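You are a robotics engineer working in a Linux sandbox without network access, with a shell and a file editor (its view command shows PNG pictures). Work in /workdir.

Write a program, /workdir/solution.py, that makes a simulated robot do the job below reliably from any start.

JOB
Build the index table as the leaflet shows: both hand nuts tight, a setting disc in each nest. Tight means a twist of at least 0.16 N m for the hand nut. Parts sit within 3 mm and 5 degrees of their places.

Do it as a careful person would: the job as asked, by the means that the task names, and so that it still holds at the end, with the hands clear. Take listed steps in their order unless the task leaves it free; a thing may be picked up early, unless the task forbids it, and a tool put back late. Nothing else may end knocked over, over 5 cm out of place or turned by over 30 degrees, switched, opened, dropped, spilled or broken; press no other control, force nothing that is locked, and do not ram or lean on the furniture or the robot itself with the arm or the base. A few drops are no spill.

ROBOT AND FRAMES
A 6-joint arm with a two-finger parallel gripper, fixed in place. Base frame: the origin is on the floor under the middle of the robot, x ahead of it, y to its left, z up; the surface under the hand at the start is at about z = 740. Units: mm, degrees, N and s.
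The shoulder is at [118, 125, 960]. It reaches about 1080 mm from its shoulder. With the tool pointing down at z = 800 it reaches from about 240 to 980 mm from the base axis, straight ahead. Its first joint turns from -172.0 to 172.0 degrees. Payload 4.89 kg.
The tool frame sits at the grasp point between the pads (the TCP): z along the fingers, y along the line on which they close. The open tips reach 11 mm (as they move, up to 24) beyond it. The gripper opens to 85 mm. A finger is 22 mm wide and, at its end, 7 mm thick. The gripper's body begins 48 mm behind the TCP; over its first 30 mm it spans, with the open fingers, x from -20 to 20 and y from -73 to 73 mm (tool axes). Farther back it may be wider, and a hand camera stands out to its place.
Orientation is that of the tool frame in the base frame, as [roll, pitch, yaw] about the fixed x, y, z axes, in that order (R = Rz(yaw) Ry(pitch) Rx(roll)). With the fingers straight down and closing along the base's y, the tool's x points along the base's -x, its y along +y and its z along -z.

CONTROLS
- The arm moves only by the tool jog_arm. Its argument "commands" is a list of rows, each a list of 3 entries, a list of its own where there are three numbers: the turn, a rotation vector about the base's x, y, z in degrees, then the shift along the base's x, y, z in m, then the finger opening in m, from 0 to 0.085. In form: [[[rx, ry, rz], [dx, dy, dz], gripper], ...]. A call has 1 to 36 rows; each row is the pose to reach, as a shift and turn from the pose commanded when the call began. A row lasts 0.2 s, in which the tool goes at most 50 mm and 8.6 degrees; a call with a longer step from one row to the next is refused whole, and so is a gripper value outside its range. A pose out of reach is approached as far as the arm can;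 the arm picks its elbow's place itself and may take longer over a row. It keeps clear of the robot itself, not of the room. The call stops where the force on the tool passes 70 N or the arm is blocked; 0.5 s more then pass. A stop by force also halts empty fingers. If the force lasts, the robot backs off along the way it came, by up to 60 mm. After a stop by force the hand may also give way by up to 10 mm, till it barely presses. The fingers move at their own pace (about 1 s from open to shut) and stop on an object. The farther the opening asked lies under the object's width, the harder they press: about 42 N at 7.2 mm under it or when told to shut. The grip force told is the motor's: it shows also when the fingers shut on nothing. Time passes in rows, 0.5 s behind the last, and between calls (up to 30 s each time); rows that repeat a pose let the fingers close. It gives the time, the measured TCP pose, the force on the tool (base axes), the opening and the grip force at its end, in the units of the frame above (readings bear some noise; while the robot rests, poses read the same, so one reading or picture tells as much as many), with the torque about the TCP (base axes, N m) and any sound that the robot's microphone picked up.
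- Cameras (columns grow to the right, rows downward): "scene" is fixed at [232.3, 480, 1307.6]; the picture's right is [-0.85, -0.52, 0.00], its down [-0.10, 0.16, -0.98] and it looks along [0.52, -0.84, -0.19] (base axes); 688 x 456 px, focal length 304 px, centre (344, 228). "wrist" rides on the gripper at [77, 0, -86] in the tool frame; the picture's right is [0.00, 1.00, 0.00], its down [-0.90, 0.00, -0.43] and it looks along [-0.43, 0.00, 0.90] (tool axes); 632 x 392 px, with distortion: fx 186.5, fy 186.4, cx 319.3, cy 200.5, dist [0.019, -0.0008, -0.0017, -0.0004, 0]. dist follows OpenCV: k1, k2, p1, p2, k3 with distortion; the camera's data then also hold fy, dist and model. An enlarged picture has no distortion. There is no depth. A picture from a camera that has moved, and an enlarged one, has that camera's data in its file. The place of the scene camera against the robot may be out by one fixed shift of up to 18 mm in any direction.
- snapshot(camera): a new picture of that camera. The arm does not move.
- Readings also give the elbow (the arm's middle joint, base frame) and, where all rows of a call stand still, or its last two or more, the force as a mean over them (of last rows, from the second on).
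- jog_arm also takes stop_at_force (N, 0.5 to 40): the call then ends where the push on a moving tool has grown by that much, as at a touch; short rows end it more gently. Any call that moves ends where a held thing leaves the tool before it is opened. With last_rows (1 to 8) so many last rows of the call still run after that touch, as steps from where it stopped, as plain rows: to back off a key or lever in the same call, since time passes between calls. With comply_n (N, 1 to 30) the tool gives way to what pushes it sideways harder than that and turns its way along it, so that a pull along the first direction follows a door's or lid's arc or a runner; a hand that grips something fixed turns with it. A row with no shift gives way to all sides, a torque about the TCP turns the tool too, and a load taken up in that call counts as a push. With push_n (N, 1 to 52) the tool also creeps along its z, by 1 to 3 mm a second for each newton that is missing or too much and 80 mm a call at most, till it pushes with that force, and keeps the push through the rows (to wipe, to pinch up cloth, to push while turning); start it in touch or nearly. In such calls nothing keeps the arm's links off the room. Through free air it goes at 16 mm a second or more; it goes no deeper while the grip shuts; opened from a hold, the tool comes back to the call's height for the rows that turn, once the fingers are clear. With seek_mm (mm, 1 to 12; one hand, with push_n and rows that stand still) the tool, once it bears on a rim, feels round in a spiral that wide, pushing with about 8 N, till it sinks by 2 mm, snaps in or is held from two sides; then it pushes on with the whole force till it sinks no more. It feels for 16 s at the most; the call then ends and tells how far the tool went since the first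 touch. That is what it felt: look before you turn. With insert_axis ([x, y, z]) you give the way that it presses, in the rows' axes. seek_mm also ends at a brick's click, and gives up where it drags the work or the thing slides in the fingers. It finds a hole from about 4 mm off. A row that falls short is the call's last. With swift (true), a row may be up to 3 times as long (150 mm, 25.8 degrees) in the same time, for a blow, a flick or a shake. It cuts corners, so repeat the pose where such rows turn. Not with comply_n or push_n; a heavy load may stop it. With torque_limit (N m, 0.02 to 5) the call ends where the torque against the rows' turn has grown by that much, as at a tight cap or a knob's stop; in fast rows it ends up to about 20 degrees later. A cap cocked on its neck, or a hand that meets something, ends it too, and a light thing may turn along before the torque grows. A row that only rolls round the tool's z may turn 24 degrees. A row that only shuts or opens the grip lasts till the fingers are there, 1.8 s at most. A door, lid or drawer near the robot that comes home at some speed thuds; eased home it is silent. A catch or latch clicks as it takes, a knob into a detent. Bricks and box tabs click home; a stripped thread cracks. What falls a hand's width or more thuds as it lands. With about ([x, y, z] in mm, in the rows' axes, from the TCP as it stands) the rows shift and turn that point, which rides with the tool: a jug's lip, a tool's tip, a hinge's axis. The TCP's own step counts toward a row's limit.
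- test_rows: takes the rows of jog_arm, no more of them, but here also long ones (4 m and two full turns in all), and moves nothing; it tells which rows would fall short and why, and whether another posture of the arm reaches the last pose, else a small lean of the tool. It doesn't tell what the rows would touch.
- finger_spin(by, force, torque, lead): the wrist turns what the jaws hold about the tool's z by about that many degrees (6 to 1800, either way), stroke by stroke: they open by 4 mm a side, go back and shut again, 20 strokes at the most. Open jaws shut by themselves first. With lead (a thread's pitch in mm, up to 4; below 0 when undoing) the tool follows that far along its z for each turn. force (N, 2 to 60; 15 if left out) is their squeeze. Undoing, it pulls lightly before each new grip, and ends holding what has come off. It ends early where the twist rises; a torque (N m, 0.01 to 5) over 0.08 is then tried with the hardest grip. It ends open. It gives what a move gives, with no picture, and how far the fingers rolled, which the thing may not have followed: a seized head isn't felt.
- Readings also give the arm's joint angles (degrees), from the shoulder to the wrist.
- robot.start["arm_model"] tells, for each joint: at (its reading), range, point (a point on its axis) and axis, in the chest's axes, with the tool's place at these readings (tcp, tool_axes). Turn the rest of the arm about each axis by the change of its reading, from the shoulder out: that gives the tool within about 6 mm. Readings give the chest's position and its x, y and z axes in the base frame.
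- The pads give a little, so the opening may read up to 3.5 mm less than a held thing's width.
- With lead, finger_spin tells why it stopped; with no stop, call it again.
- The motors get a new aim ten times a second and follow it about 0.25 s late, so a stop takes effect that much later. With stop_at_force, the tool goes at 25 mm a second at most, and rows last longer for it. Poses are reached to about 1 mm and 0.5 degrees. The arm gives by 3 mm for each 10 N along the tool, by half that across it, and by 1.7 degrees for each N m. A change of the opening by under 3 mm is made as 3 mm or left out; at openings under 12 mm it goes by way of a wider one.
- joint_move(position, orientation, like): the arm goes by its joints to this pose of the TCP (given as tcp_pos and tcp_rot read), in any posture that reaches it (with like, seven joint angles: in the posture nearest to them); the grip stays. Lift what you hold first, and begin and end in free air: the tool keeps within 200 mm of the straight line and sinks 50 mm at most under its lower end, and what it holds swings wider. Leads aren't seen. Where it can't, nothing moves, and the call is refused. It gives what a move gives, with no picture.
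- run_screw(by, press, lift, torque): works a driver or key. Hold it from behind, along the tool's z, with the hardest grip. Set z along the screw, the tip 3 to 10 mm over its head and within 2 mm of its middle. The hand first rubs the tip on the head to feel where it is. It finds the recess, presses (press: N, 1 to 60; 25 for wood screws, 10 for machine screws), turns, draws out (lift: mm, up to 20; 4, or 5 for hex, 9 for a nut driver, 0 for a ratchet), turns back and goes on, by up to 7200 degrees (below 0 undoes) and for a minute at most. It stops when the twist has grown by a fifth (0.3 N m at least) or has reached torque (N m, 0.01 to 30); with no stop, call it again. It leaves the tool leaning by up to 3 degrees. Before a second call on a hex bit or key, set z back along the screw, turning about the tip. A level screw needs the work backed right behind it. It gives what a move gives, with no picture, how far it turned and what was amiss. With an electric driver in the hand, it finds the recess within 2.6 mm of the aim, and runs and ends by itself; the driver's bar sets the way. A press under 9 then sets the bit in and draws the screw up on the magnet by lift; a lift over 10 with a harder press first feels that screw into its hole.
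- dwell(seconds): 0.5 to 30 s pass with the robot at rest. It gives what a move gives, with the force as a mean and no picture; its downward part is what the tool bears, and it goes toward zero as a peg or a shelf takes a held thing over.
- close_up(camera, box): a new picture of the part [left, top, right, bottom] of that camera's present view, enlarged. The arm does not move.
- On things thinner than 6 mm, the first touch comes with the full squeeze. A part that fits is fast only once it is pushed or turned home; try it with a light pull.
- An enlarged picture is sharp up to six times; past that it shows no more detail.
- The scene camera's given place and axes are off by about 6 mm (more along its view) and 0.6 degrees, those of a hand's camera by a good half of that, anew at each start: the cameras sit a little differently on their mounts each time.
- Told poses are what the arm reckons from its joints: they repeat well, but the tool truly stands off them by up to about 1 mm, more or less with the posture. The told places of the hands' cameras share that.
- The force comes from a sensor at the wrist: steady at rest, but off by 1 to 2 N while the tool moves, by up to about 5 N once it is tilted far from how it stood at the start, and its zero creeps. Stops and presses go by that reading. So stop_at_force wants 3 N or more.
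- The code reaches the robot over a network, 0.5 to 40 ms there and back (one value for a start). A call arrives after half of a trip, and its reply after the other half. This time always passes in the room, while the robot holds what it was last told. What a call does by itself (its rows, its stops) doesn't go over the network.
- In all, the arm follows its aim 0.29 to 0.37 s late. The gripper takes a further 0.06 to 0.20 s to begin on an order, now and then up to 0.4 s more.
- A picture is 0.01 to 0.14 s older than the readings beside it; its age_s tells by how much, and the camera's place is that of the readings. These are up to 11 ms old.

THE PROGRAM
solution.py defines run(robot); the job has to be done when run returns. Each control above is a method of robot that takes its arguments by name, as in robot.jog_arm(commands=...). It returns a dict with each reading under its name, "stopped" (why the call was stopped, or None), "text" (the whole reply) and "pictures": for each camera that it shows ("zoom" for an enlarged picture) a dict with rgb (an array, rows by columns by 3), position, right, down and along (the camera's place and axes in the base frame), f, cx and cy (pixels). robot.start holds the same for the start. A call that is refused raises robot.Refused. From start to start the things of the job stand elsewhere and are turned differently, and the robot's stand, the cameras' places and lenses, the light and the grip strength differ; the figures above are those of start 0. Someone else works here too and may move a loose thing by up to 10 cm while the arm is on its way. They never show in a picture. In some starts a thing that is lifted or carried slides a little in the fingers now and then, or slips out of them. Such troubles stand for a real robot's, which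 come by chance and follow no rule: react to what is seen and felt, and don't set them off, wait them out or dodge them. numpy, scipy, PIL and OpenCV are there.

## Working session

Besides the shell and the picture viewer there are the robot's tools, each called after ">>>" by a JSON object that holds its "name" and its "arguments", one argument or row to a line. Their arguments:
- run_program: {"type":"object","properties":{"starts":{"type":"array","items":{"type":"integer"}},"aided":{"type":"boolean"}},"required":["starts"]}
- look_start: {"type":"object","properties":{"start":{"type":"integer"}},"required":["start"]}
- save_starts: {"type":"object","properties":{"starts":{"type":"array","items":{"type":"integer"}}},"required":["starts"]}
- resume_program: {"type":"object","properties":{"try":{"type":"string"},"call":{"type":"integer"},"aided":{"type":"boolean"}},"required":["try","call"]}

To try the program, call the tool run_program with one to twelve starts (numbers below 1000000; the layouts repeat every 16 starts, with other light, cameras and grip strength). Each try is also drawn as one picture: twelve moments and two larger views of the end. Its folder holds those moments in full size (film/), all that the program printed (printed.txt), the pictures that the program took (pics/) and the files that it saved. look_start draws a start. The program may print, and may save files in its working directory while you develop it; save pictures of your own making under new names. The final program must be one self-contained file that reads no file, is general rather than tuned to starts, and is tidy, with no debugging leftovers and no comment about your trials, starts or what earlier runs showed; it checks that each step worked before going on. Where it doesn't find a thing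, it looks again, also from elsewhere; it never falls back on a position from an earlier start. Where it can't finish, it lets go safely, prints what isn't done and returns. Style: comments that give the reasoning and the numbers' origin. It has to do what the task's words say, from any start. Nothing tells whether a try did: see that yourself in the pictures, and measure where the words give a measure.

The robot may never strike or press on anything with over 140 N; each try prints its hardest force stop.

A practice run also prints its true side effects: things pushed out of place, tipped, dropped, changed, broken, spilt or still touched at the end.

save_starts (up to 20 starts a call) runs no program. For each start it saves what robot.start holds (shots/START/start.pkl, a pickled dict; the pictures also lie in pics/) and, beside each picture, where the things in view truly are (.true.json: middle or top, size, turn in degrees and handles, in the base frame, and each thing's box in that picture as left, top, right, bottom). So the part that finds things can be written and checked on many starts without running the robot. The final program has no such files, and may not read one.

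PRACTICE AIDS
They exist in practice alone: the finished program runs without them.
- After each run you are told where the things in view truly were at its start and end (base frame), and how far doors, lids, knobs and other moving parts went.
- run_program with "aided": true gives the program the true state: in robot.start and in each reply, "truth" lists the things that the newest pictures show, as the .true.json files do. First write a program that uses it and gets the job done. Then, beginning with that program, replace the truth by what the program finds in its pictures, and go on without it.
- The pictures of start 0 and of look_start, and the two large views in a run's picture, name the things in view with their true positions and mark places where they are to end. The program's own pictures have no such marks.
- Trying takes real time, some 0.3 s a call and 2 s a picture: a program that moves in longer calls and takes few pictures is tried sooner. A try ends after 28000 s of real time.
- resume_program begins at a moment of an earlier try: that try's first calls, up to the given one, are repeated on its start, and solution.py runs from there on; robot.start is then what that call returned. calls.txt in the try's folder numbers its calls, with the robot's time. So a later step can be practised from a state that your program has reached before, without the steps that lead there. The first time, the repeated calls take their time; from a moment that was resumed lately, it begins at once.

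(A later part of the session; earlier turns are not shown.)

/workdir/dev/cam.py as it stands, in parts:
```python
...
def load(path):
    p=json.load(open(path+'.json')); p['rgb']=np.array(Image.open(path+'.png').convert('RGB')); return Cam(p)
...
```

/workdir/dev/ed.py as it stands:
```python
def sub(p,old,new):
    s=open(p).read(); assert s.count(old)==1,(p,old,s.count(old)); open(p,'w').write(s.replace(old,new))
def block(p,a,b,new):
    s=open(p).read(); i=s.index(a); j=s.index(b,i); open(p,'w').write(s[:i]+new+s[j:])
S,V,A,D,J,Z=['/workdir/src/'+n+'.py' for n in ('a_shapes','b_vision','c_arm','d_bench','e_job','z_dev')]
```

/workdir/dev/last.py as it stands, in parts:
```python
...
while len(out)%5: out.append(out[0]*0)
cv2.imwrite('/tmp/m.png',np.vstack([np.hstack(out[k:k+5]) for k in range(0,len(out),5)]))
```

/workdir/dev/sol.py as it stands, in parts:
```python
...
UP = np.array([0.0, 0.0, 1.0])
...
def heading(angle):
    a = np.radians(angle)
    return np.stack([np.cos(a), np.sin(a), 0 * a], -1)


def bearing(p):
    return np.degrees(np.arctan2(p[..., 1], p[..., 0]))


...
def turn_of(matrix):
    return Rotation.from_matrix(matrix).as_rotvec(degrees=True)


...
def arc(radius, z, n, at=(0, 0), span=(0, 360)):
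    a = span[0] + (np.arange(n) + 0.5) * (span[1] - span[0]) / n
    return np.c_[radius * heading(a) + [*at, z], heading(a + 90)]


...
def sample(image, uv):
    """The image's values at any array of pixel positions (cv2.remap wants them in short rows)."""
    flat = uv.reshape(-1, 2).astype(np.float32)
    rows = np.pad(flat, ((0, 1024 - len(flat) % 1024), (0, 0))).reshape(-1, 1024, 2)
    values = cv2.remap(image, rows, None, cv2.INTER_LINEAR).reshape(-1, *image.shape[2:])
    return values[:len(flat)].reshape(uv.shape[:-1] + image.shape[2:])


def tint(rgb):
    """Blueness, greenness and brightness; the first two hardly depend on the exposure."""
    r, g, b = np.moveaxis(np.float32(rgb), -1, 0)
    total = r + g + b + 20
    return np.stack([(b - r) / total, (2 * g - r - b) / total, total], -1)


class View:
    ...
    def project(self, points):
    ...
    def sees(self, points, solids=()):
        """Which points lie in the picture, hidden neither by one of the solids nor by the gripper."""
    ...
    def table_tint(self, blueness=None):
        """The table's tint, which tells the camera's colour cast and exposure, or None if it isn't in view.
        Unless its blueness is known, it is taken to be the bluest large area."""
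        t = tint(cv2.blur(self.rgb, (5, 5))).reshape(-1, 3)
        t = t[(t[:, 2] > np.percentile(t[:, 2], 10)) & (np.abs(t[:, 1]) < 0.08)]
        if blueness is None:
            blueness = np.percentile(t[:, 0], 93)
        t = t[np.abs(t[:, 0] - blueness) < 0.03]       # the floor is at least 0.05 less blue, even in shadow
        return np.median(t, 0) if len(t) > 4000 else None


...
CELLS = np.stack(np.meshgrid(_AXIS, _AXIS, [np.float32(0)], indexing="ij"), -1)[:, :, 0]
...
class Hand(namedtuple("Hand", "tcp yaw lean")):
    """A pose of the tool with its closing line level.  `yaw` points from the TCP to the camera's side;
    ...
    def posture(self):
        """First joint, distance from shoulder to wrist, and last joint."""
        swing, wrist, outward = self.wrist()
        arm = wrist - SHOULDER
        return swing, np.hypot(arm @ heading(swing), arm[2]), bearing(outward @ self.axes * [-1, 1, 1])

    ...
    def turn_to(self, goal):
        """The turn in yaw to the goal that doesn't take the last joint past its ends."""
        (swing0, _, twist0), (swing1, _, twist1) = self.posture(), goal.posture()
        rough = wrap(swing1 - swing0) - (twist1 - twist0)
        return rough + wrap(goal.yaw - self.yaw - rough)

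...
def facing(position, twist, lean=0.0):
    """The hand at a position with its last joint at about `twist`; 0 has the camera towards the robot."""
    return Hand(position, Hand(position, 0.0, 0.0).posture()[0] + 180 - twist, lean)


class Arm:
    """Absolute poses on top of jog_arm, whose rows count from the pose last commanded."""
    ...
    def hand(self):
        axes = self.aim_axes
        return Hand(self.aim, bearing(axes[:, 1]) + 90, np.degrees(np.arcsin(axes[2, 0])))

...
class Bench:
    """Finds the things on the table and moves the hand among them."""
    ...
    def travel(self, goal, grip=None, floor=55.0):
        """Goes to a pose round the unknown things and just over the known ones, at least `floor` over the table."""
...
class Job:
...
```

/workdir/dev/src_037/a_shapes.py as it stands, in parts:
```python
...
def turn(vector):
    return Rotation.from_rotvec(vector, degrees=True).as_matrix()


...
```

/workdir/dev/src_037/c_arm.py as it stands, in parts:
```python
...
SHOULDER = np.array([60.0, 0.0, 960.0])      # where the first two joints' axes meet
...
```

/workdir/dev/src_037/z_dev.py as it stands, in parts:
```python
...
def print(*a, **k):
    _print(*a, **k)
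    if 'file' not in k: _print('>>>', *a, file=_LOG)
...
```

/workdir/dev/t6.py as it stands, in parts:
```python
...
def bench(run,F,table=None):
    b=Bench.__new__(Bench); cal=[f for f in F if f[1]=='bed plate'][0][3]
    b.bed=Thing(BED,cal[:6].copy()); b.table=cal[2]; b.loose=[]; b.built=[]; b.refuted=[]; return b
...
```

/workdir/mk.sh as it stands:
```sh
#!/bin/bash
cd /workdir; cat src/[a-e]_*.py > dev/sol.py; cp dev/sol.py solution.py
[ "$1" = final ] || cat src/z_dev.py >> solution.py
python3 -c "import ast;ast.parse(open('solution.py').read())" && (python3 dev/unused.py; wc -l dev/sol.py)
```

>>> {"name": "run_program", "arguments": {
  "starts": [40]
}}

```text
start 40: the program ran to its end; ended at 1 s after 2 calls; force stops 0; side effects: none; picture: runs/039_start40/film.png
truly, at the start (base frame, mm): bed plate middle [508.0, -504.0, 788.0], turned -127.0 degrees; short bush middle [396.0, -347.0, 745.0], turned -156.0 degrees; tall bush middle [624.0, -576.0, 748.0], turned -5.0 degrees; driver wheel middle [174.0, -552.0, 759.0], turned 62.0 degrees; star wheel middle [334.0, -761.0, 755.0], turned 34.0 degrees; toothed pulley middle [441.0, -298.0, 750.0], turned 63.0 degrees; dial plate middle [650.0, -202.0, 753.0], turned -40.0 degrees; disc nest middle [719.0, -357.0, 748.0], turned 103.0 degrees; setting disc middle [73.0, -640.0, 746.0], turned -55.0 degrees; disc nest middle [816.0, -269.0, 748.0], turned -35.0 degrees; setting disc middle [144.0, -802.0, 746.0], turned -136.0 degrees; disc nest middle [873.0, -165.0, 748.0], turned 47.0 degrees; setting disc middle [224.0, -844.0, 746.0], turned -105.0 degrees; disc nest middle [913.0, -319.0, 748.0], turned 12.0 degrees; setting disc middle [106.0, -726.0, 746.0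], turned 60.0 degrees; hand nut middle [531.0, -774.0, 750.0], turned 3.0 degrees
truly, at the end (base frame, mm): bed plate middle [508.0, -504.0, 788.0], turned -127.0 degrees; short bush middle [396.0, -347.0, 745.0], turned -156.0 degrees; tall bush middle [624.0, -576.0, 748.0], turned -5.0 degrees; driver wheel middle [174.0, -552.0, 759.0], turned 62.0 degrees; star wheel middle [334.0, -761.0, 755.0], turned 34.0 degrees; toothed pulley middle [441.0, -298.0, 750.0], turned 63.0 degrees; dial plate middle [650.0, -202.0, 753.0], turned -40.0 degrees; disc nest middle [719.0, -357.0, 748.0], turned 103.0 degrees; setting disc middle [73.0, -640.0, 746.0], turned -55.0 degrees; disc nest middle [816.0, -269.0, 748.0], turned -35.0 degrees; setting disc middle [144.0, -802.0, 746.0], turned -136.0 degrees; disc nest middle [873.0, -165.0, 748.0], turned 47.0 degrees; setting disc middle [224.0, -844.0, 746.0], turned -105.0 degrees; disc nest middle [913.0, -319.0, 748.0], turned 12.0 degrees; setting disc middle [106.0, -726.0, 746.0], turned 60.0 degrees; hand nut middle [531.0, -774.0, 750.0], turned 3.0 degrees
0.030927835
[[0.0, 0.0, 0.0], [0.006, -0.036, 0.0], [0.013, -0.071, 0.0], [0.019, -0.107, 0.0], [0.022, -0.125, 0.025], [0.025, -0.143, 0.049], [0.029, -0.161, 0.079], [0.029, -0.161, 0.079], [0.029, -0.161, 0.079], [0.029, -0.161, 0.079]]
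would fall short: row 3, 4, 5, 6, 7, 8, 9, 10 (row 3: the arm would meet the robot's body; short by 17.0 mm and 0.0 degrees; another posture of the arm reaches the last pose)
time_s: 1.5
tcp_pos: [-17.7, -616.3, 1110.4]
tcp_rot: [179.9, 0.0, -178.5]
contact_force: [-0.6, 0.1, -0.5]
wrist_torque: [-0.01, -0.06, 0.01]
gripper_width: 85.1
grasp_force: 0.2
joint angles: [-109.6, 15.7, 0.0, 76.6, 92.3, 90.1, -111.1]
elbow: [28.2, -110.9, 1368.8]
out of reach, approached as far as the arm can: row 3 (row 3: the arm would meet the robot's body; short by 17.0 mm and 0.0 degrees)
joints allow a turn about the tool's z of: [280.0, -60.0]
chest position: [-0.1, -0.0, 960.0]
chest axes: [[1.0, 0.0, 0.0], [0.0, 1.0, 0.0], [0.0, 0.0, 1.0]]
the arm was stopped on its way
```

>>> {"name": "save_starts", "arguments": {
  "starts": [1000,1001,1002,1003,1004,1005,1006,1007,1008,1009,1010,1011,1012,1013,1014,1015,1016,1017,1018,1019]
}}

```text
shots/1000: start.pkl, pics/000_scene.true.json, pics/000_wrist.true.json
shots/1001: start.pkl, pics/000_scene.true.json, pics/000_wrist.true.json
shots/1002: start.pkl, pics/000_scene.true.json, pics/000_wrist.true.json
shots/1003: start.pkl, pics/000_scene.true.json, pics/000_wrist.true.json
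shots/1004: start.pkl, pics/000_scene.true.json, pics/000_wrist.true.json
shots/1005: start.pkl, pics/000_scene.true.json, pics/000_wrist.true.json
shots/1006: start.pkl, pics/000_scene.true.json, pics/000_wrist.true.json
shots/1007: start.pkl, pics/000_scene.true.json, pics/000_wrist.true.json
shots/1008: start.pkl, pics/000_scene.true.json, pics/000_wrist.true.json
shots/1009: start.pkl, pics/000_scene.true.json, pics/000_wrist.true.json
shots/1010: start.pkl, pics/000_scene.true.json, pics/000_wrist.true.json
shots/1011: start.pkl, pics/000_scene.true.json, pics/000_wrist.true.json
shots/1012: start.pkl, pics/000_scene.true.json, pics/000_wrist.true.json
shots/1013: start.pkl, pics/000_scene.true.json, pics/000_wrist.true.json
shots/1014: start.pkl, pics/000_scene.true.json, pics/000_wrist.true.json
shots/1015: start.pkl, pics/000_scene.true.json, pics/000_wrist.true.json
shots/1016: start.pkl, pics/000_scene.true.json, pics/000_wrist.true.json
shots/1017: start.pkl, pics/000_scene.true.json, pics/000_wrist.true.json
shots/1018: start.pkl, pics/000_scene.true.json, pics/000_wrist.true.json
shots/1019: start.pkl, pics/000_scene.true.json, pics/000_wrist.true.json
```

>>> {"name": "save_starts", "arguments": {
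  "starts": [1020,1021,1022,1023,1024,1025,1026,1027,1028,1029,1030,1031,1032,1033,1034,1035,1036,1037,1038,1039]
}}

```text
shots/1020: start.pkl, pics/000_scene.true.json, pics/000_wrist.true.json
shots/1021: start.pkl, pics/000_scene.true.json, pics/000_wrist.true.json
shots/1022: start.pkl, pics/000_scene.true.json, pics/000_wrist.true.json
shots/1023: start.pkl, pics/000_scene.true.json, pics/000_wrist.true.json
shots/1024: start.pkl, pics/000_scene.true.json, pics/000_wrist.true.json
shots/1025: start.pkl, pics/000_scene.true.json, pics/000_wrist.true.json
shots/1026: start.pkl, pics/000_scene.true.json, pics/000_wrist.true.json
shots/1027: start.pkl, pics/000_scene.true.json, pics/000_wrist.true.json
shots/1028: start.pkl, pics/000_scene.true.json, pics/000_wrist.true.json
shots/1029: start.pkl, pics/000_scene.true.json, pics/000_wrist.true.json
shots/1030: start.pkl, pics/000_scene.true.json, pics/000_wrist.true.json
shots/1031: start.pkl, pics/000_scene.true.json, pics/000_wrist.true.json
shots/1032: start.pkl, pics/000_scene.true.json, pics/000_wrist.true.json
shots/1033: start.pkl, pics/000_scene.true.json, pics/000_wrist.true.json
shots/1034: start.pkl, pics/000_scene.true.json, pics/000_wrist.true.json
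shots/1035: start.pkl, pics/000_scene.true.json, pics/000_wrist.true.json
shots/1036: start.pkl, pics/000_scene.true.json, pics/000_wrist.true.json
shots/1037: start.pkl, pics/000_scene.true.json, pics/000_wrist.true.json
shots/1038: start.pkl, pics/000_scene.true.json, pics/000_wrist.true.json
shots/1039: start.pkl, pics/000_scene.true.json, pics/000_wrist.true.json
```

```bash
cd /workdir && cat dev/x_limit.py; cat > /tmp/s41.py <<'E'
import pickle,glob,sys,numpy as np
sys.path.insert(0,'dev')
import sol
np.set_printoptions(precision=3,suppress=True,linewidth=200)
for d in sorted(glob.glob('shots/*'),key=lambda s:int(s.split('/')[1])):
    s=pickle.load(open(d+'/start.pkl','rb'))
    p=np.array(s['tcp_pos'])
    class R: start=s
    a=sol.Arm(R)
    tt=a.wide.table_tint()
    b=sol.Bench(a)
    sp=sol.bearing(sol.CELLS[b.bare & (np.linalg.norm(sol.CELLS,axis=2)<1100)])
    print(d[6:],np.round(p),'swing',round(a.hand.posture()[0]), 'scene',np.round(s['pictures']['scene']['position']), tt, len(sp), np.round(np.percentile(sp,[.3,99.7])))
E
python3 /tmp/s41.py
```

```text
# ---- bounds the real time of a test
import time as _tm
_T0 = _tm.process_time(); _lr0 = Bench.look_round; _NL = [0]
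def _lr(self, middle, radius):
    _NL[0] += 1
    if _NL[0] > 36: raise GiveUp('test budget used up')
    return _lr0(self, middle, radius)
Bench.look_round = _lr
0 [ 608. -104. 1082.] swing -25 scene [ 232.  480. 1308.] [  0.076   0.009 599.   ] 38457 [-57.   4.]
1 [ 200. -412. 1106.] swing -89 scene [  62. -654. 1292.] [  0.064   0.025 589.   ] 47493 [-92.  46.]
2 [-109. -768. 1034.] swing -112 scene [  64. -640. 1295.] [  0.118   0.011 532.   ] 20594 [-100.  -58.]
3 [ 265. -559. 1038.] swing -83 scene [ 397.  480. 1459.] [  0.059   0.007 518.   ] 44497 [-86.  -7.]
4 [ 502. -185. 1036.] swing -39 scene [  63. -652. 1451.] [  0.072   0.003 531.   ] 37088 [-64.   7.]
5 [ 274. -530. 1037.] swing -82 scene [ 395.  482. 1455.] [  0.123  -0.002 525.   ] 42321 [-86. -20.]
6 [ 381. -303. 1053.] swing -61 scene [ 228. -650. 1449.] [  0.07    0.018 654.   ] 43183 [-77.  -5.]
7 [  99. -545. 1089.] swing -100 scene [ 224. -650. 1448.] [  0.083   0.015 586.   ] 42551 [-99.  40.]
8 [ 184. -507. 1043.] swing -91 scene [ 400. -500. 1448.] [  0.057   0.016 572.   ] 37584 [-92. -24.]
9 [ 213. -387. 1073.] swing -87 scene [  60. -645. 1291.] [  0.077   0.006 608.   ] 46533 [-91.  44.]
10 [ 468. -184. 1066.] swing -42 scene [ 224. -502. 1288.] [  0.076  -0.002 515.   ] 42973 [-68.   2.]
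11 [ 548.  -12. 1110.] swing -17 scene [ 393.  630. 1460.] [  0.113  -0.008 582.   ] 43998 [-59.  12.]
12 [ 313. -359. 1045.] swing -73 scene [ 225. -648. 1448.] [  0.075   0.011 638.   ] 43841 [-82.  -9.]
13 [ 412. -220. 1065.] swing -51 scene [  57. -501. 1289.] [  0.063   0.    605.   ] 39539 [-73.  -1.]
14 [ 338. -290. 1054.] swing -66 scene [ 400. -500. 1447.] [  0.091   0.009 604.   ] 45718 [-80.  -4.]
15 [  68. -479. 1072.] swing -105 scene [ 394. -646. 1449.] [  0.052  -0.002 624.   ] 38520 [-100.   38.]
40 [ -28. -561. 1111.] swing -113 scene [  58. -645. 1450.] [  0.031  -0.009 542.   ] 30001 [-96. -29.]
1000 [  81. -496. 1091.] swing -103 scene [ 394. -647. 1449.] [  0.084  -0.007 638.   ] 39446 [-96.  42.]
1001 [  63. -440. 1071.] swing -107 scene [  53. -642. 1450.] [  0.062   0.013 589.   ] 33027 [-95.  29.]
1002 [ 135. -507. 1030.] swing -97 scene [ 396. -641. 1450.] [  0.053  -0.012 464.   ] 29634 [-91. -26.]
1003 [ 276. -528. 1048.] swing -81 scene [ 404.  632. 1456.] [  0.131  -0.005 514.   ] 46170 [-85.  -4.]
1004 [ 420. -464. 1069.] swing -65 scene [ 395.  481. 1298.] [  0.079   0.011 630.   ] 49233 [-77.   5.]
1005 [ 499. -222. 1024.] swing -43 scene [ 411.  483. 1299.] [  0.067   0.017 517.   ] 35225 [-65.  -2.]
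1006 [  -2. -594. 1064.] swing -109 scene [ 216. -496. 1448.] [  0.052   0.009 520.   ] 29166 [-99. -47.]
1007 [ 114. -492. 1017.] swing -99 scene [ 219. -498. 1288.] [  0.09   -0.002 583.   ] 34107 [-96. -33.]
1008 [ 434. -452. 1030.] swing -64 scene [ 411.  480. 1304.] [  0.096   0.    575.   ] 43062 [-75.  -6.]
1009 [ 333. -450. 1052.] swing -74 scene [ 400.  481. 1458.] [  0.104   0.002 622.   ] 43262 [-82. -15.]
1010 [ -92. -770. 1077.] swing -111 scene [  60. -502. 1290.] [  0.101   0.01  504.   ] 25202 [-99. -56.]
1011 [ 102. -532. 1071.] swing -100 scene [ 223. -643. 1448.] [  0.07   0.01 571.  ] 37890 [-98.  38.]
1012 [ 372. -481. 1060.] swing -71 scene [ 394.  484. 1455.] [  0.064   0.008 545.   ] 48285 [-80.   6.]
1013 [ 515.  -85. 1062.] swing -27 scene [ 230. -648. 1450.] [  0.083   0.002 540.   ] 35164 [-61.   3.]
1014 [ 113. -442. 1030.] swing -101 scene [ 393. -647. 1449.] [  0.066   0.009 544.   ] 35283 [-96.  39.]
1015 [ 287. -416. 1053.] swing -78 scene [ 225. -649. 1449.] [  0.112   0.002 614.   ] 43401 [-85. -15.]
1016 [ 568. -256. 1090.] swing -40 scene [ 398.  481. 1297.] [  0.059  -0.016 657.   ] 47621 [-64.   5.]
1017 [ 148. -434. 1118.] swing -96 scene [ 219. -645. 1289.] [  0.061   0.018 533.   ] 46501 [-96.  45.]
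1018 [ 405. -339. 1114.] swing -61 scene [ 411.  483. 1459.] [  0.061   0.017 593.   ] 56055 [-78.  -3.]
1019 [ 630.   97. 1084.] swing -4 scene [ 402. -642. 1449.] [  0.079   0.004 528.   ] 31230 [-43.  13.]
1020 [ 287. -361. 1018.] swing -76 scene [ 224. -654. 1288.] [  0.085   0.008 585.   ] 38883 [-83. -12.]
1021 [ 482. -234. 1038.] swing -45 scene [  60. -646. 1451.] [  0.092  -0.01  571.   ] 37608 [-67.  -2.]
1022 [ 289. -444. 1028.] swing -78 scene [ 402.  485. 1453.] [  0.072   0.007 628.   ] 43161 [-84. -13.]
1023 [ 538. -318. 1042.] swing -47 scene [  55. -644. 1450.] [  0.052   0.008 617.   ] 42420 [-66.   0.]
1024 [ 559.   44. 1067.] swing -10 scene [  63. -502. 1292.] [  0.045   0.    557.   ] 32110 [-52.   5.]
1025 [ 282. -368. 1120.] swing -77 scene [ 223. -644. 1449.] [  0.14   -0.003 622.   ] 57251 [-87.  49.]
1026 [ 102. -436. 1014.] swing -102 scene [ 397. -648. 1447.] [  0.129  -0.01  113.   ] 34294 [-98.  38.]
1027 [ 516.  -39. 1023.] swing -22 scene [ 412.  633. 1300.] [  0.107  -0.005 545.   ] 30315 [-54.   9.]
1028 [  -0. -480. 1014.] swing -113 scene [ 225. -500. 1448.] [  0.073   0.009 560.   ] 27540 [-99. -33.]
1029 [ 165. -407. 1098.] swing -94 scene [ 397. -495. 1448.] [  0.063   0.    703.   ] 66756 [-104.   45.]
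1030 [ 254. -591. 1034.] swing -84 scene [ 399.  631. 1458.] [  0.084   0.009 514.   ] 39148 [-87. -20.]
1031 [ -35. -559. 1113.] swing -113 scene [  53. -645. 1449.] [  0.1     0.005 578.   ] 35776 [-100.  -31.]
1032 [ 230. -405. 1089.] swing -85 scene [ 226. -496. 1289.] [  0.091   0.01  562.   ] 49303 [-90.  44.]
1033 [ 567. -141. 1042.] swing -30 scene [ 400.  628. 1302.] [  0.088  -0.002 575.   ] 35006 [-58.   4.]
1034 [ 535. -144. 1089.] swing -32 scene [ 227. -501. 1289.] [  0.106   0.012 648.   ] 44427 [-64.   4.]
1035 [ 582. -102. 1101.] swing -26 scene [ 231.  636. 1456.] [  0.084   0.003 597.   ] 46662 [-59.  12.]
1036 [ 328. -387. 1105.] swing -72 scene [ 403. -500. 1447.] [  0.107  -0.012 636.   ] 54992 [-84.  -3.]
1037 [ 456. -444. 1041.] swing -61 scene [  59. -648. 1290.] [  0.12  -0.01 496.  ] 44819 [-74.   4.]
1038 [ 111. -464. 1059.] swing -100 scene [ 408.  480. 1301.] [  0.124  -0.012 500.   ] 40704 [-98.  40.]
1039 [ 118. -458. 1068.] swing -100 scene [ 396. -500. 1448.] [  0.107   0.    655.   ] 41737 [-97.  41.]
```

```bash
cd /workdir && head -c 900 shots/1026/pics/000_wrist.true.json; echo; cat > /tmp/s42.py <<'E'
import pickle,glob,sys,json,numpy as np,cv2
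sys.path.insert(0,'dev')
import sol
from sol import *
np.set_printoptions(precision=3,suppress=True,linewidth=200)
ims=[]
for d in sorted(glob.glob('shots/*'),key=lambda s:int(s.split('/')[1])):
    s=pickle.load(open(d+'/start.pkl','rb'))
    class R: start=s
    a=sol.Arm(R); v=a.wide
    tr=json.load(open(d+'/pics/000_wrist.true.json'))
    tr=tr if isinstance(tr,list) else tr.get('things',tr)
    pts=np.vstack([np.r_[t['middle'][:2],740]+arc(55,0,24)[:,:3] for t in tr if 'middle' in t and t['name'] not in('leaflet','bed plate')])
    pts=pts[v.sees(pts)]
    true=np.median(tint(sample(v.rgb,v.project(pts))),0)
    tt=v.table_tint()
    t=tint(cv2.blur(v.rgb,(5,5)))
    share=((np.abs(t[...,0]-true[0])<.025)&(t[...,2]>.6*true[2])).mean()
    flag='<<<' if abs(tt[0]-true[0])>.012 or abs(tt[2]/true[2]-1)>.2 else ''
    print(d[6:],tt,true,'share %.2f'%share,flag)
    if flag: ims.append(cv2.putText(v.rgb[...,::-1].copy(),d[6:],(5,25),0,.8,(0,0,255),2))
ims=ims[:6]
while len(ims)%2: ims.append(0*ims[0])
cv2.imwrite('/tmp/m.png',np.vstack([np.hstack(ims[i:i+2]) for i in range(0,len(ims),2)]))
E
python3 /tmp/s42.py
```

```text
{"time_s": 0.0, "things": [{"name": "bed plate", "centre": [475.0, -460.0, 788.0], "size": [300.0, 150.0, 97.0], "yaw": -135.0, "tilt": 0, "foot_top_z": [740.0, 837.0], "box": [251, 246, 367, 322]}, {"name": "short bush", "centre": [283.0, -351.0, 745.0], "size": [26.0, 25.0, 10.0], "yaw": 46.0, "tilt": 0, "foot_top_z": [740.0, 750.0], "box": [350, 229, 362, 240]}, {"name": "tall bush", "centre": [388.0, -221.0, 748.0], "size": [26.0, 25.0, 16.0], "yaw": -139.0, "tilt": 0, "foot_top_z": [740.0, 756.0]}, {"name": "driver wheel", "centre": [207.0, -564.0, 759.0], "size": [144.0, 122.0, 39.0], "yaw": -131.0, "tilt": 0, "foot_top_z": [740.0, 779.0], "box":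 [232, 182, 294, 234]}, {"name": "star wheel", "centre": [296.0, -749.0, 755.0], "size": [121.0, 121.0, 31.0], "yaw": -142.0, "tilt": 0, "foot_top_z": [740.0, 771.0], "box": [153, 210, 222, 264]}, {"name": "toothed pulley", "centre": [344.0Traceback (most recent call last):
  File "/tmp/s42.py", line 13, in <module>
    pts=np.vstack([np.r_[t['middle'][:2],740]+arc(55,0,24)[:,:3] for t in tr if 'middle' in t and t['name'] not in('leaflet','bed plate')])
    return _nx.concatenate(arrs, 0, dtype=dtype, casting=casting)
           ~~~~~~~~~~~~~~~^^^^^^^^^^^^^^^^^^^^^^^^^^^^^^^^^^^^^^^
ValueError: need at least one array to concatenate
```

```bash
cd /workdir && sed -i "s/t\['middle'\]/t['centre']/; s/'middle' in t/'centre' in t/" /tmp/s42.py && python3 /tmp/s42.py
```

```text
0 [  0.076   0.009 599.   ] [  0.078   0.009 571.   ] share 0.19 
1 [  0.064   0.025 589.   ] [  0.059   0.024 594.5  ] share 0.19 
2 [  0.118   0.011 532.   ] [  0.12    0.011 541.   ] share 0.10 
3 [  0.059   0.007 518.   ] [  0.055   0.008 522.5  ] share 0.28 
4 [  0.072   0.003 531.   ] [  0.069   0.003 559.   ] share 0.23 
5 [  0.123  -0.002 525.   ] [  0.114   0.    539.5  ] share 0.27 
6 [  0.07    0.018 654.   ] [  0.071   0.018 584.   ] share 0.24 
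7 [  0.083   0.015 586.   ] [  0.076   0.014 551.   ] share 0.19 
8 [  0.057   0.016 572.   ] [  0.045   0.015 569.5  ] share 0.20 
9 [  0.077   0.006 608.   ] [  0.069   0.005 609.   ] share 0.22 
10 [  0.076  -0.002 515.   ] [  0.075  -0.002 506.   ] share 0.21 
11 [  0.113  -0.008 582.   ] [  0.11   -0.007 590.   ] share 0.18 
12 [  0.075   0.011 638.   ] [  0.073   0.011 584.   ] share 0.27 
13 [  0.063   0.    605.   ] [  0.059   0.    532.5  ] share 0.19 
14 [  0.091   0.009 604.   ] [  0.087   0.009 561.5  ] share 0.26 
15 [  0.052  -0.002 624.   ] [  0.048  -0.003 566.   ] share 0.21 
40 [  0.031  -0.009 542.   ] [  0.019  -0.011 523.   ] share 0.07 
1000 [  0.084  -0.007 638.   ] [  0.069  -0.009 625.   ] share 0.11 <<<
1001 [  0.062   0.013 589.   ] [  0.054   0.012 542.   ] share 0.13 
1002 [  0.053  -0.012 464.   ] [  0.047  -0.012 432.   ] share 0.14 
1003 [  0.131  -0.005 514.   ] [  0.116  -0.004 558.   ] share 0.24 <<<
1004 [  0.079   0.011 630.   ] [  0.086   0.011 585.   ] share 0.28 
1005 [  0.067   0.017 517.   ] [  0.069   0.017 502.   ] share 0.23 
1006 [  0.052   0.009 520.   ] [  0.046   0.007 496.   ] share 0.11 
1007 [  0.09   -0.002 583.   ] [  0.091  -0.002 559.   ] share 0.25 
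1008 [  0.096   0.    575.   ] [  0.094   0.    527.5  ] share 0.30 
1009 [  0.104   0.002 622.   ] [  0.1     0.002 611.   ] share 0.25 
1010 [  0.101   0.01  504.   ] [  0.102   0.01  510.   ] share 0.10 
1011 [  0.07   0.01 571.  ] [  0.069   0.008 571.   ] share 0.17 
1012 [  0.064   0.008 545.   ] [  0.059   0.008 560.   ] share 0.29 
1013 [  0.083   0.002 540.   ] [  0.079   0.002 564.   ] share 0.17 
1014 [  0.066   0.009 544.   ] [  0.061   0.007 543.5  ] share 0.20 
1015 [  0.112   0.002 614.   ] [  0.108   0.003 591.   ] share 0.24 
1016 [  0.059  -0.016 657.   ] [  0.059  -0.015 622.   ] share 0.22 
1017 [  0.061   0.018 533.   ] [  0.051   0.016 532.   ] share 0.15 
1018 [  0.061   0.017 593.   ] [  0.057   0.017 593.   ] share 0.25 
1019 [  0.079   0.004 528.   ] [  0.075   0.004 554.   ] share 0.15 
1020 [  0.085   0.008 585.   ] [  0.085   0.008 532.   ] share 0.27 
1021 [  0.092  -0.01  571.   ] [  0.096  -0.01  555.   ] share 0.23 
1022 [  0.072   0.007 628.   ] [  0.068   0.006 601.   ] share 0.31 
1023 [  0.052   0.008 617.   ] [  0.046   0.007 654.   ] share 0.21 
1024 [  0.045   0.    557.   ] [  0.04   0.   569.  ] share 0.15 
1025 [  0.14   -0.003 622.   ] [  0.135  -0.002 625.   ] share 0.21 
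1026 [  0.129  -0.01  113.   ] [  0.107  -0.005 548.   ] share 0.20 <<<
1027 [  0.107  -0.005 545.   ] [  0.106  -0.004 572.   ] share 0.18 
1028 [  0.073   0.009 560.   ] [  0.076   0.009 532.   ] share 0.14 
1029 [  0.063   0.    703.   ] [  0.057   0.    697.   ] share 0.19 
1030 [  0.084   0.009 514.   ] [  0.08   0.01 485.5 ] share 0.27 
1031 [  0.1     0.005 578.   ] [  0.095   0.005 533.   ] share 0.11 
1032 [  0.091   0.01  562.   ] [  0.082   0.009 542.   ] share 0.23 
1033 [  0.088  -0.002 575.   ] [  0.087   0.    576.   ] share 0.19 
1034 [  0.106   0.012 648.   ] [  0.08    0.017 700.   ] share 0.14 <<<
1035 [  0.084   0.003 597.   ] [  0.082   0.003 579.5  ] share 0.21 
1036 [  0.107  -0.012 636.   ] [  0.105  -0.011 577.   ] share 0.25 
1037 [  0.12  -0.01 496.  ] [  0.119  -0.008 476.   ] share 0.29 
1038 [  0.124  -0.012 500.   ] [  0.118  -0.011 532.   ] share 0.19 
1039 [  0.107   0.    655.   ] [  0.101   0.    637.   ] share 0.23 
```

View /tmp/m.png

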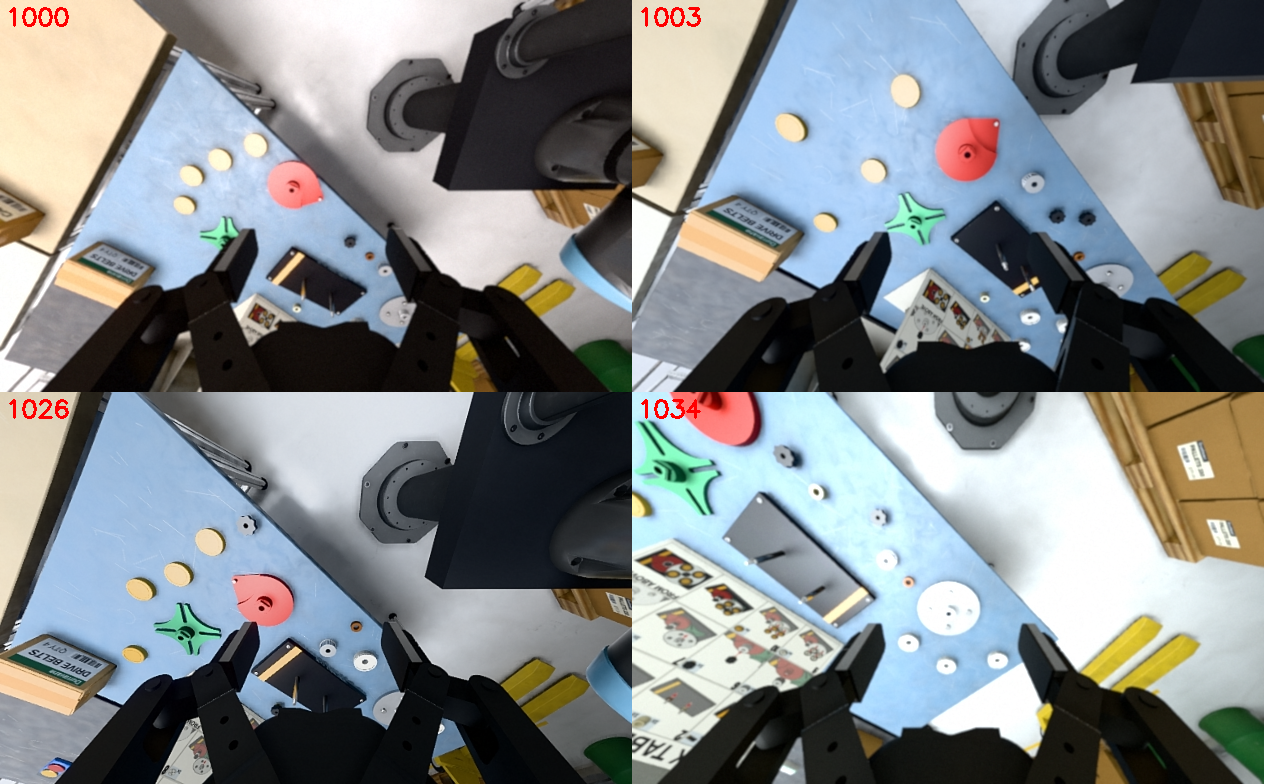

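```bash
cd /workdir && PYTHONPATH=dev python3 - <<'E'
from ed import *
sub(V,"""        Unless its blueness is known, it is taken to be the bluest large area.\"\"\"""","""        Unless its blueness is known, it is taken to be the bluest large area that isn't dark like the robot's stand.\"\"\"""")
sub(V,"t[(t[:, 2] > np.percentile(t[:, 2], 10)) & (np.abs(t[:, 1]) < 0.08)]","t[(t[:, 2] > 0.4 * np.percentile(t[:, 2], 90)) & (np.abs(t[:, 1]) < 0.08)]")
E
./mk.sh && python3 /tmp/s42.py | awk '{print}' | grep -E "<<<|^40 |^2 |^1010|^1026|^1006"; awk 'length>120' src/[a-e]*.py
cp dev/sol.py solution.py && cat >> solution.py <<'E'


def run(robot):
    job = Job(robot); arm, bench = job.arm, job.bench
    print('scene', robot.start['pictures']['scene']['position'])
    bench.travel(facing(np.array([400., -400, 1100]), 0), floor=330)
    def test(goal):
        start = arm.hand; total = start.turn_to(goal)
        hands = [Hand(start.tcp + t * (goal.tcp - start.tcp), start.yaw + t * total, goal.lean * t) for t in (.25, .5, .75, 1)]
        rows = [[turn_of(h.axes @ arm.aim_axes.T).tolist(), ((h.tcp - arm.aim) / 1000).tolist(), .085] for h in hands]
        t = robot.test_rows(commands=rows)['text']
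        return 'B' if 'body' in t else 'x' if 'short' in t and 'would fall' in t else '.'
    for z in (780, 900, 1000, 1100, 1190):
        print('z', z)
        for r in (500, 620, 740, 860):
            line = ''
            for b in range(-102, -70, 4):
                h = facing(r * heading(b) + z * UP, -60)
                line += test(h) + '%4.0f ' % h.posture()[0]
            print(r, line)
E
```

```text
1751 dev/sol.py
2 [  0.118   0.011 536.   ] [  0.12    0.011 541.   ] share 0.10 
40 [  0.033  -0.009 541.   ] [  0.019  -0.011 523.   ] share 0.07 <<<
1000 [  0.085  -0.007 640.   ] [  0.069  -0.009 625.   ] share 0.11 <<<
1006 [  0.053   0.009 522.   ] [  0.046   0.007 496.   ] share 0.11 
1010 [  0.101   0.01  506.   ] [  0.102   0.01  510.   ] share 0.10 
1026 [  0.11   -0.005 590.   ] [  0.107  -0.005 548.   ] share 0.20 
1034 [  0.108   0.012 649.   ] [  0.08    0.017 700.   ] share 0.14 <<<
```

>>> {"name": "run_program", "arguments": {
  "starts": [40,1,3]
}}

```text
start 40: the program ran to its end; ended at 11 s after 161 calls; force stops 0; side effects: none; picture: runs/042_start40/film.png
truly, at the start (base frame, mm): bed plate middle [508.0, -504.0, 788.0], turned -127.0 degrees; short bush middle [396.0, -347.0, 745.0], turned -156.0 degrees; tall bush middle [624.0, -576.0, 748.0], turned -5.0 degrees; driver wheel middle [174.0, -552.0, 759.0], turned 62.0 degrees; star wheel middle [334.0, -761.0, 755.0], turned 34.0 degrees; toothed pulley middle [441.0, -298.0, 750.0], turned 63.0 degrees; dial plate middle [650.0, -202.0, 753.0], turned -40.0 degrees; disc nest middle [719.0, -357.0, 748.0], turned 103.0 degrees; setting disc middle [73.0, -640.0, 746.0], turned -55.0 degrees; disc nest middle [816.0, -269.0, 748.0], turned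 -35.0 degrees; setting disc middle [144.0, -802.0, 746.0], turned -136.0 degrees; disc nest middle [873.0, -165.0, 748.0], turned 47.0 degrees; setting disc middle [224.0, -844.0, 746.0], turned -105.0 degrees; disc nest middle [913.0, -319.0, 748.0], turned 12.0 degrees; setting disc middle [106.0, -726.0, 746.0], turned 60.0 degrees; hand nut middle [531.0, -774.0, 750.0], turned 3.0 degrees
truly, at the end (base frame, mm): bed plate middle [508.0, -504.0, 788.0], turned -127.0 degrees; short bush middle [396.0, -347.0, 745.0], turned -156.0 degrees; tall bush middle [624.0, -576.0, 748.0], turned -5.0 degrees; driver wheel middle [174.0, -552.0, 759.0], turned 62.0 degrees; star wheel middle [334.0, -761.0, 755.0], turned 34.0 degrees; toothed pulley middle [441.0, -298.0, 750.0], turned 63.0 degrees; dial plate middle [650.0, -202.0, 753.0], turned -40.0 degrees; disc nest middle [719.0, -357.0, 748.0], turned 103.0 degrees; setting disc middle [73.0, -640.0, 746.0], turned -55.0 degrees; disc nest middle [816.0, -269.0, 748.0], turned -35.0 degrees; setting disc middle [144.0, -802.0, 746.0], turned -136.0 degrees; disc nest middle [873.0, -165.0, 748.0], turned 47.0 degrees; setting disc middle [224.0, -844.0, 746.0], turned -105.0 degrees; disc nest middle [913.0, -319.0, 748.0], turned 12.0 degrees; setting disc middle [106.0, -726.0, 746.0], turned 60.0 degrees; hand nut middle [531.0, -774.0, 750.0], turned 3.0 degrees
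scene [  57.5 -645.4 1449.9]
z 780
500 B-124 B-120 B-116 B-112 .-108 .-105 .-101 . -97 
620 B-119 B-116 .-112 .-108 .-104 .-100 . -96 . -92 
740 .-117 .-113 .-109 .-105 .-101 . -97 . -93 . -89 
860 .-115 .-111 .-107 .-103 . -99 . -95 . -91 . -87 
z 900
500 B-124 B-120 B-116 .-112 .-108 .-105 .-101 . -97 
620 B-119 B-116 B-112 .-108 .-104 .-100 . -96 . -92 
740 B-117 .-113 .-109 .-105 .-101 . -97 . -93 . -89 
860 .-115 .-111 .-107 .-103 . -99 . -95 . -91 . -87 
z 1000
500 B-124 B-120 B-116 .-112 .-108 .-105 .-101 . -97 
620 B-119 B-116 B-112 .-108 .-104 .-100 . -96 . -92 
740 B-117 .-113 .-109 .-105 .-101 . -97 . -93 . -89 
860 .-115 .-111 .-107 .-103 . -99 . -95 . -91 . -87 
z 1100
500 B-124 B-120 B-116 .-112 .-108 .-105 .-101 . -97 
620 B-119 B-116 B-112 .-108 .-104 .-100 . -96 . -92 
740 B-117 .-113 .-109 .-105 .-101 . -97 . -93 . -89 
860 x-115 x-111 x-107 x-103 x -99 x -95 x -91 x -87 
z 1190
500 B-124 B-120 B-116 .-112 .-108 .-105 .-101 . -97 
620 B-119 B-116 B-112 .-108 .-104 .-100 . -96 . -92 
740 B-117 .-113 .-109 .-105 .-101 . -97 . -93 . -89 
860 x-115 x-111 x-107 x-103 x -99 x -95 x -91 x -87

start 1: the program ran to its end; ended at 4 s after 161 calls; force stops 0; side effects: none; picture: runs/042_start1/film.png
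truly, at the start (base frame, mm): bed plate middle [548.0, -517.0, 788.0], turned 137.0 degrees; short bush middle [381.0, -389.0, 745.0], turned 41.0 degrees; tall bush middle [577.0, -238.0, 748.0], turned 68.0 degrees; driver wheel middle [228.0, -665.0, 759.0], turned -139.0 degrees; star wheel middle [436.0, -712.0, 755.0], turned -131.0 degrees; toothed pulley middle [316.0, -586.0, 750.0], turned -61.0 degrees; dial plate middle [985.0, -344.0, 753.0], turned 104.0 degrees; disc nest middle [706.0, -348.0, 748.0], turned -127.0 degrees; setting disc middle [294.0, -790.0, 746.0], turned -77.0 degrees; disc nest middle [688.0, -236.0, 748.0], turned -114.0 degrees; setting disc middle [154.0, -787.0, 746.0], turned -139.0 degrees; disc nest middle [851.0, -461.0, 748.0], turned -121.0 degrees; setting disc middle [226.0, -983.0, 746.0], turned -84.0 degrees; disc nest middle [805.0, -125.0, 748.0], turned 45.0 degrees; setting disc middle [175.0, -886.0, 746.0], turned 119.0 degrees; hand nut middle [77.0, -756.0, 750.0], turned 23.0 degrees
truly, at the end (base frame, mm): bed plate middle [548.0, -517.0, 788.0], turned 137.0 degrees; short bush middle [381.0, -389.0, 745.0], turned 41.0 degrees; tall bush middle [577.0, -238.0, 748.0], turned 68.0 degrees; driver wheel middle [228.0, -665.0, 759.0], turned -139.0 degrees; star wheel middle [436.0, -712.0, 755.0], turned -131.0 degrees; toothed pulley middle [316.0, -586.0, 750.0], turned -61.0 degrees; dial plate middle [985.0, -344.0, 753.0], turned 104.0 degrees; disc nest middle [706.0, -348.0, 748.0], turned -127.0 degrees; setting disc middle [294.0, -790.0, 746.0], turned -77.0 degrees; disc nest middle [688.0, -236.0, 748.0], turned -114.0 degrees; setting disc middle [154.0, -787.0, 746.0], turned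 -139.0 degrees; disc nest middle [851.0, -461.0, 748.0], turned -121.0 degrees; setting disc middle [226.0, -983.0, 746.0], turned -84.0 degrees; disc nest middle [805.0, -125.0, 748.0], turned 45.0 degrees; setting disc middle [175.0, -886.0, 746.0], turned 119.0 degrees; hand nut middle [77.0, -756.0, 750.0], turned 23.0 degrees
scene [  61.6 -653.5 1291.5]
z 780
500 B-124 B-120 B-116 B-112 .-108 .-105 .-101 . -97 
620 B-119 B-116 .-112 .-108 .-104 .-100 . -96 . -92 
740 .-117 .-113 .-109 .-105 .-101 . -97 . -93 . -89 
860 .-115 .-111 .-107 .-103 . -99 . -95 . -91 . -87 
z 900
500 B-124 B-120 B-116 .-112 .-108 .-105 .-101 . -97 
620 B-119 B-116 B-112 .-108 .-104 .-100 . -96 . -92 
740 B-117 .-113 .-109 .-105 .-101 . -97 . -93 . -89 
860 .-115 .-111 .-107 .-103 . -99 . -95 . -91 . -87 
z 1000
500 B-124 B-120 B-116 .-112 .-108 .-105 .-101 . -97 
620 B-119 B-116 B-112 .-108 .-104 .-100 . -96 . -92 
740 B-117 .-113 .-109 .-105 .-101 . -97 . -93 . -89 
860 .-115 .-111 .-107 .-103 . -99 . -95 . -91 . -87 
z 1100
500 B-124 B-120 B-116 .-112 .-108 .-105 .-101 . -97 
620 B-119 B-116 B-112 .-108 .-104 .-100 . -96 . -92 
740 B-117 .-113 .-109 .-105 .-101 . -97 . -93 . -89 
860 x-115 x-111 x-107 x-103 x -99 x -95 x -91 x -87 
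z 1190
500 B-124 B-120 B-116 .-112 .-108 .-105 .-101 . -97 
620 B-119 B-116 B-112 .-108 .-104 .-100 . -96 . -92 
740 B-117 .-113 .-109 .-105 .-101 . -97 . -93 . -89 
860 x-115 x-111 x-107 x-103 x -99 x -95 x -91 x -87

start 3: the program ran to its end; ended at 6 s after 161 calls; force stops 0; side effects: none; picture: runs/042_start3/film.png
truly, at the start (base frame, mm): bed plate middle [457.0, -428.0, 788.0], turned 51.0 degrees; short bush middle [416.0, -691.0, 745.0], turned -128.0 degrees; tall bush middle [357.0, -297.0, 748.0], turned -44.0 degrees; driver wheel middle [228.0, -561.0, 759.0], turned 134.0 degrees; star wheel middle [296.0, -727.0, 755.0], turned 55.0 degrees; toothed pulley middle [629.0, -447.0, 750.0], turned 46.0 degrees; dial plate middle [612.0, -189.0, 753.0], turned -133.0 degrees; disc nest middle [665.0, -339.0, 748.0], turned -122.0 degrees; setting disc middle [148.0, -763.0, 746.0], turned -26.0 degrees; disc nest middle [907.0, -206.0, 748.0], turned 18.0 degrees; setting disc middle [157.0, -908.0, 746.0], turned 131.0 degrees; disc nest middle [750.0, -410.0, 748.0], turned -18.0 degrees; setting disc middle [280.0, -899.0, 746.0], turned -9.0 degrees; disc nest middle [766.0, -120.0, 748.0], turned 162.0 degrees; setting disc middle [99.0, -594.0, 746.0], turned 98.0 degrees; hand nut middle [252.0, -387.0, 750.0], turned -139.0 degrees
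truly, at the end (base frame, mm): bed plate middle [457.0, -428.0, 788.0], turned 51.0 degrees; short bush middle [416.0, -691.0, 745.0], turned -128.0 degrees; tall bush middle [357.0, -297.0, 748.0], turned -44.0 degrees; driver wheel middle [228.0, -561.0, 759.0], turned 134.0 degrees; star wheel middle [296.0, -727.0, 755.0], turned 55.0 degrees; toothed pulley middle [629.0, -447.0, 750.0], turned 46.0 degrees; dial plate middle [612.0, -189.0, 753.0], turned -133.0 degrees; disc nest middle [665.0, -339.0, 748.0], turned -122.0 degrees; setting disc middle [148.0, -763.0, 746.0], turned -26.0 degrees; disc nest middle [907.0, -206.0, 748.0], turned 18.0 degrees; setting disc middle [157.0, -908.0, 746.0], turned 131.0 degrees; disc nest middle [750.0, -410.0, 748.0], turned -18.0 degrees; setting disc middle [280.0, -899.0, 746.0], turned -9.0 degrees; disc nest middle [766.0, -120.0, 748.0], turned 162.0 degrees; setting disc middle [99.0, -594.0, 746.0], turned 98.0 degrees; hand nut middle [252.0, -387.0, 750.0], turned -139.0 degrees
scene [ 397.   479.9 1458.6]
z 780
500 B-124 B-120 B-116 B-112 .-108 .-105 .-101 . -97 
620 B-119 B-116 .-112 .-108 .-104 .-100 . -96 . -92 
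740 .-117 .-113 .-109 .-105 .-101 . -97 . -93 . -89 
860 .-115 .-111 .-107 .-103 . -99 . -95 . -91 . -87 
z 900
500 B-124 B-120 B-116 .-112 .-108 .-105 .-101 . -97 
620 B-119 B-116 B-112 .-108 .-104 .-100 . -96 . -92 
740 B-117 .-113 .-109 .-105 .-101 . -97 . -93 . -89 
860 .-115 .-111 .-107 .-103 . -99 . -95 . -91 . -87 
z 1000
500 B-124 B-120 B-116 .-112 .-108 .-105 .-101 . -97 
620 B-119 B-116 B-112 .-108 .-104 .-100 . -96 . -92 
740 B-117 .-113 .-109 .-105 .-101 . -97 . -93 . -89 
860 .-115 .-111 .-107 .-103 . -99 . -95 . -91 . -87 
z 1100
500 B-124 B-120 B-116 .-112 .-108 .-105 .-101 . -97 
620 B-119 B-116 B-112 .-108 .-104 .-100 . -96 . -92 
740 B-117 .-113 .-109 .-105 .-101 . -97 . -93 . -89 
860 x-115 x-111 x-107 x-103 x -99 x -95 x -91 x -87 
z 1190
500 B-124 B-120 B-116 .-112 .-108 .-105 .-101 . -97 
620 B-119 B-116 B-112 .-108 .-104 .-100 . -96 . -92 
740 B-117 .-113 .-109 .-105 .-101 . -97 . -93 . -89 
860 x-115 x-111 x-107 x-103 x -99 x -95 x -91 x -87
```

```bash
cd /workdir && PYTHONPATH=dev python3 - <<'E'
from ed import *
block(A,"    def reachable(self):","    def turn_to(self, goal):",'''    def overswing(self):
        """How far the first joint is past where the upper arm meets the robot's body, which it passes when low."""
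        swing, stretch, _ = self.posture()
        return max(0.0, np.interp(stretch, (560, 640), (-107.5, -114)) - swing)

    def reachable(self):
        """Upper arm and forearm make 817 mm, and the last joint ends at 175 degrees."""
        _, stretch, twist = self.posture()
        return 300 < stretch < 806 and abs(twist) < 168 and not self.overswing()

    def within_reach(self):
        swing, stretch, _ = self.posture()
        tcp = self.tcp - heading(swing) * max(0, stretch - 810)
        return self._replace(tcp=SHOULDER + turn(self.overswing() * UP) @ (tcp - SHOULDER))

''')
E
sed -n 25,62p src/c_arm.py; ./mk.sh; awk 'length>120' src/[a-e]*.py; grep -n "within_reach" src/*.py
```

```text
        return swing, point - 100 * outward / np.linalg.norm(outward), outward

    def posture(self):
        """First joint, distance from shoulder to wrist, and last joint."""
        swing, wrist, outward = self.wrist()
        arm = wrist - SHOULDER
        return swing, np.hypot(arm @ heading(swing), arm[2]), bearing(outward @ self.axes * [-1, 1, 1])

    def overswing(self):
        """How far the first joint is past where the upper arm meets the robot's body, which it passes when low."""
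        swing, stretch, _ = self.posture()
        return max(0.0, np.interp(stretch, (560, 640), (-107.5, -114)) - swing)

    def reachable(self):
        """Upper arm and forearm make 817 mm, and the last joint ends at 175 degrees."""
        _, stretch, twist = self.posture()
        return 300 < stretch < 806 and abs(twist) < 168 and not self.overswing()

    def within_reach(self):
        swing, stretch, _ = self.posture()
        tcp = self.tcp - heading(swing) * max(0, stretch - 810)
        return self._replace(tcp=SHOULDER + turn(self.overswing() * UP) @ (tcp - SHOULDER))

    def turn_to(self, goal):
        """The turn in yaw to the goal that doesn't take the last joint past its ends."""
        (swing0, _, twist0), (swing1, _, twist1) = self.posture(), goal.posture()
        rough = wrap(swing1 - swing0) - (twist1 - twist0)
        return rough + wrap(goal.yaw - self.yaw - rough)

    def balls(self, opening):
        """Balls (middles, radii) that cover fingers, links, body, camera and wrist."""
        side, end = opening / 2, fingertip(opening)
        half = [(x, side + 4, end - back, 5) for x in (-6, 6) for back in (5, 14)]
        half += [(0, side + 8, end - 30, 12), (0, side + 10, end - 48, 16), (0, side / 2 + 30, -55, 22)]
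        balls = np.array([*half, *np.multiply(half, [1, -1, 1, 1]), (75, 0, -100, 32), (-45, 0, -97, 25),
                          (0, 0, -90, 40), (0, 0, -150, 45), (0, 0, -230, 60)])
        return np.vstack([self.tcp + balls[:, :3] @ self.axes.T, self.wrist()[1]]), np.r_[balls[:, 3], 55]

1756 dev/sol.py
src/c_arm.py:43:    def within_reach(self):
src/d_bench.py:101:            self.travel(Hand(spot + 50 * heading(b - 90), b - 90, 0.0).within_reach(), floor=330)
src/d_bench.py:123:            self.travel(hand.moved(-(30 - lean) * heading(hand.yaw)).within_reach(), floor=140)
src/d_bench.py:372:        return hand.within_reach()
src/d_bench.py:378:            self.arm.move(hand.moved((self.table + 170 - hand.tcp[2]) * UP).within_reach(), rest=0)
src/d_bench.py:416:        hands = [h.moved((z - h.tcp[2]) * UP).within_reach() for h, z in zip(hands, heights)]
```

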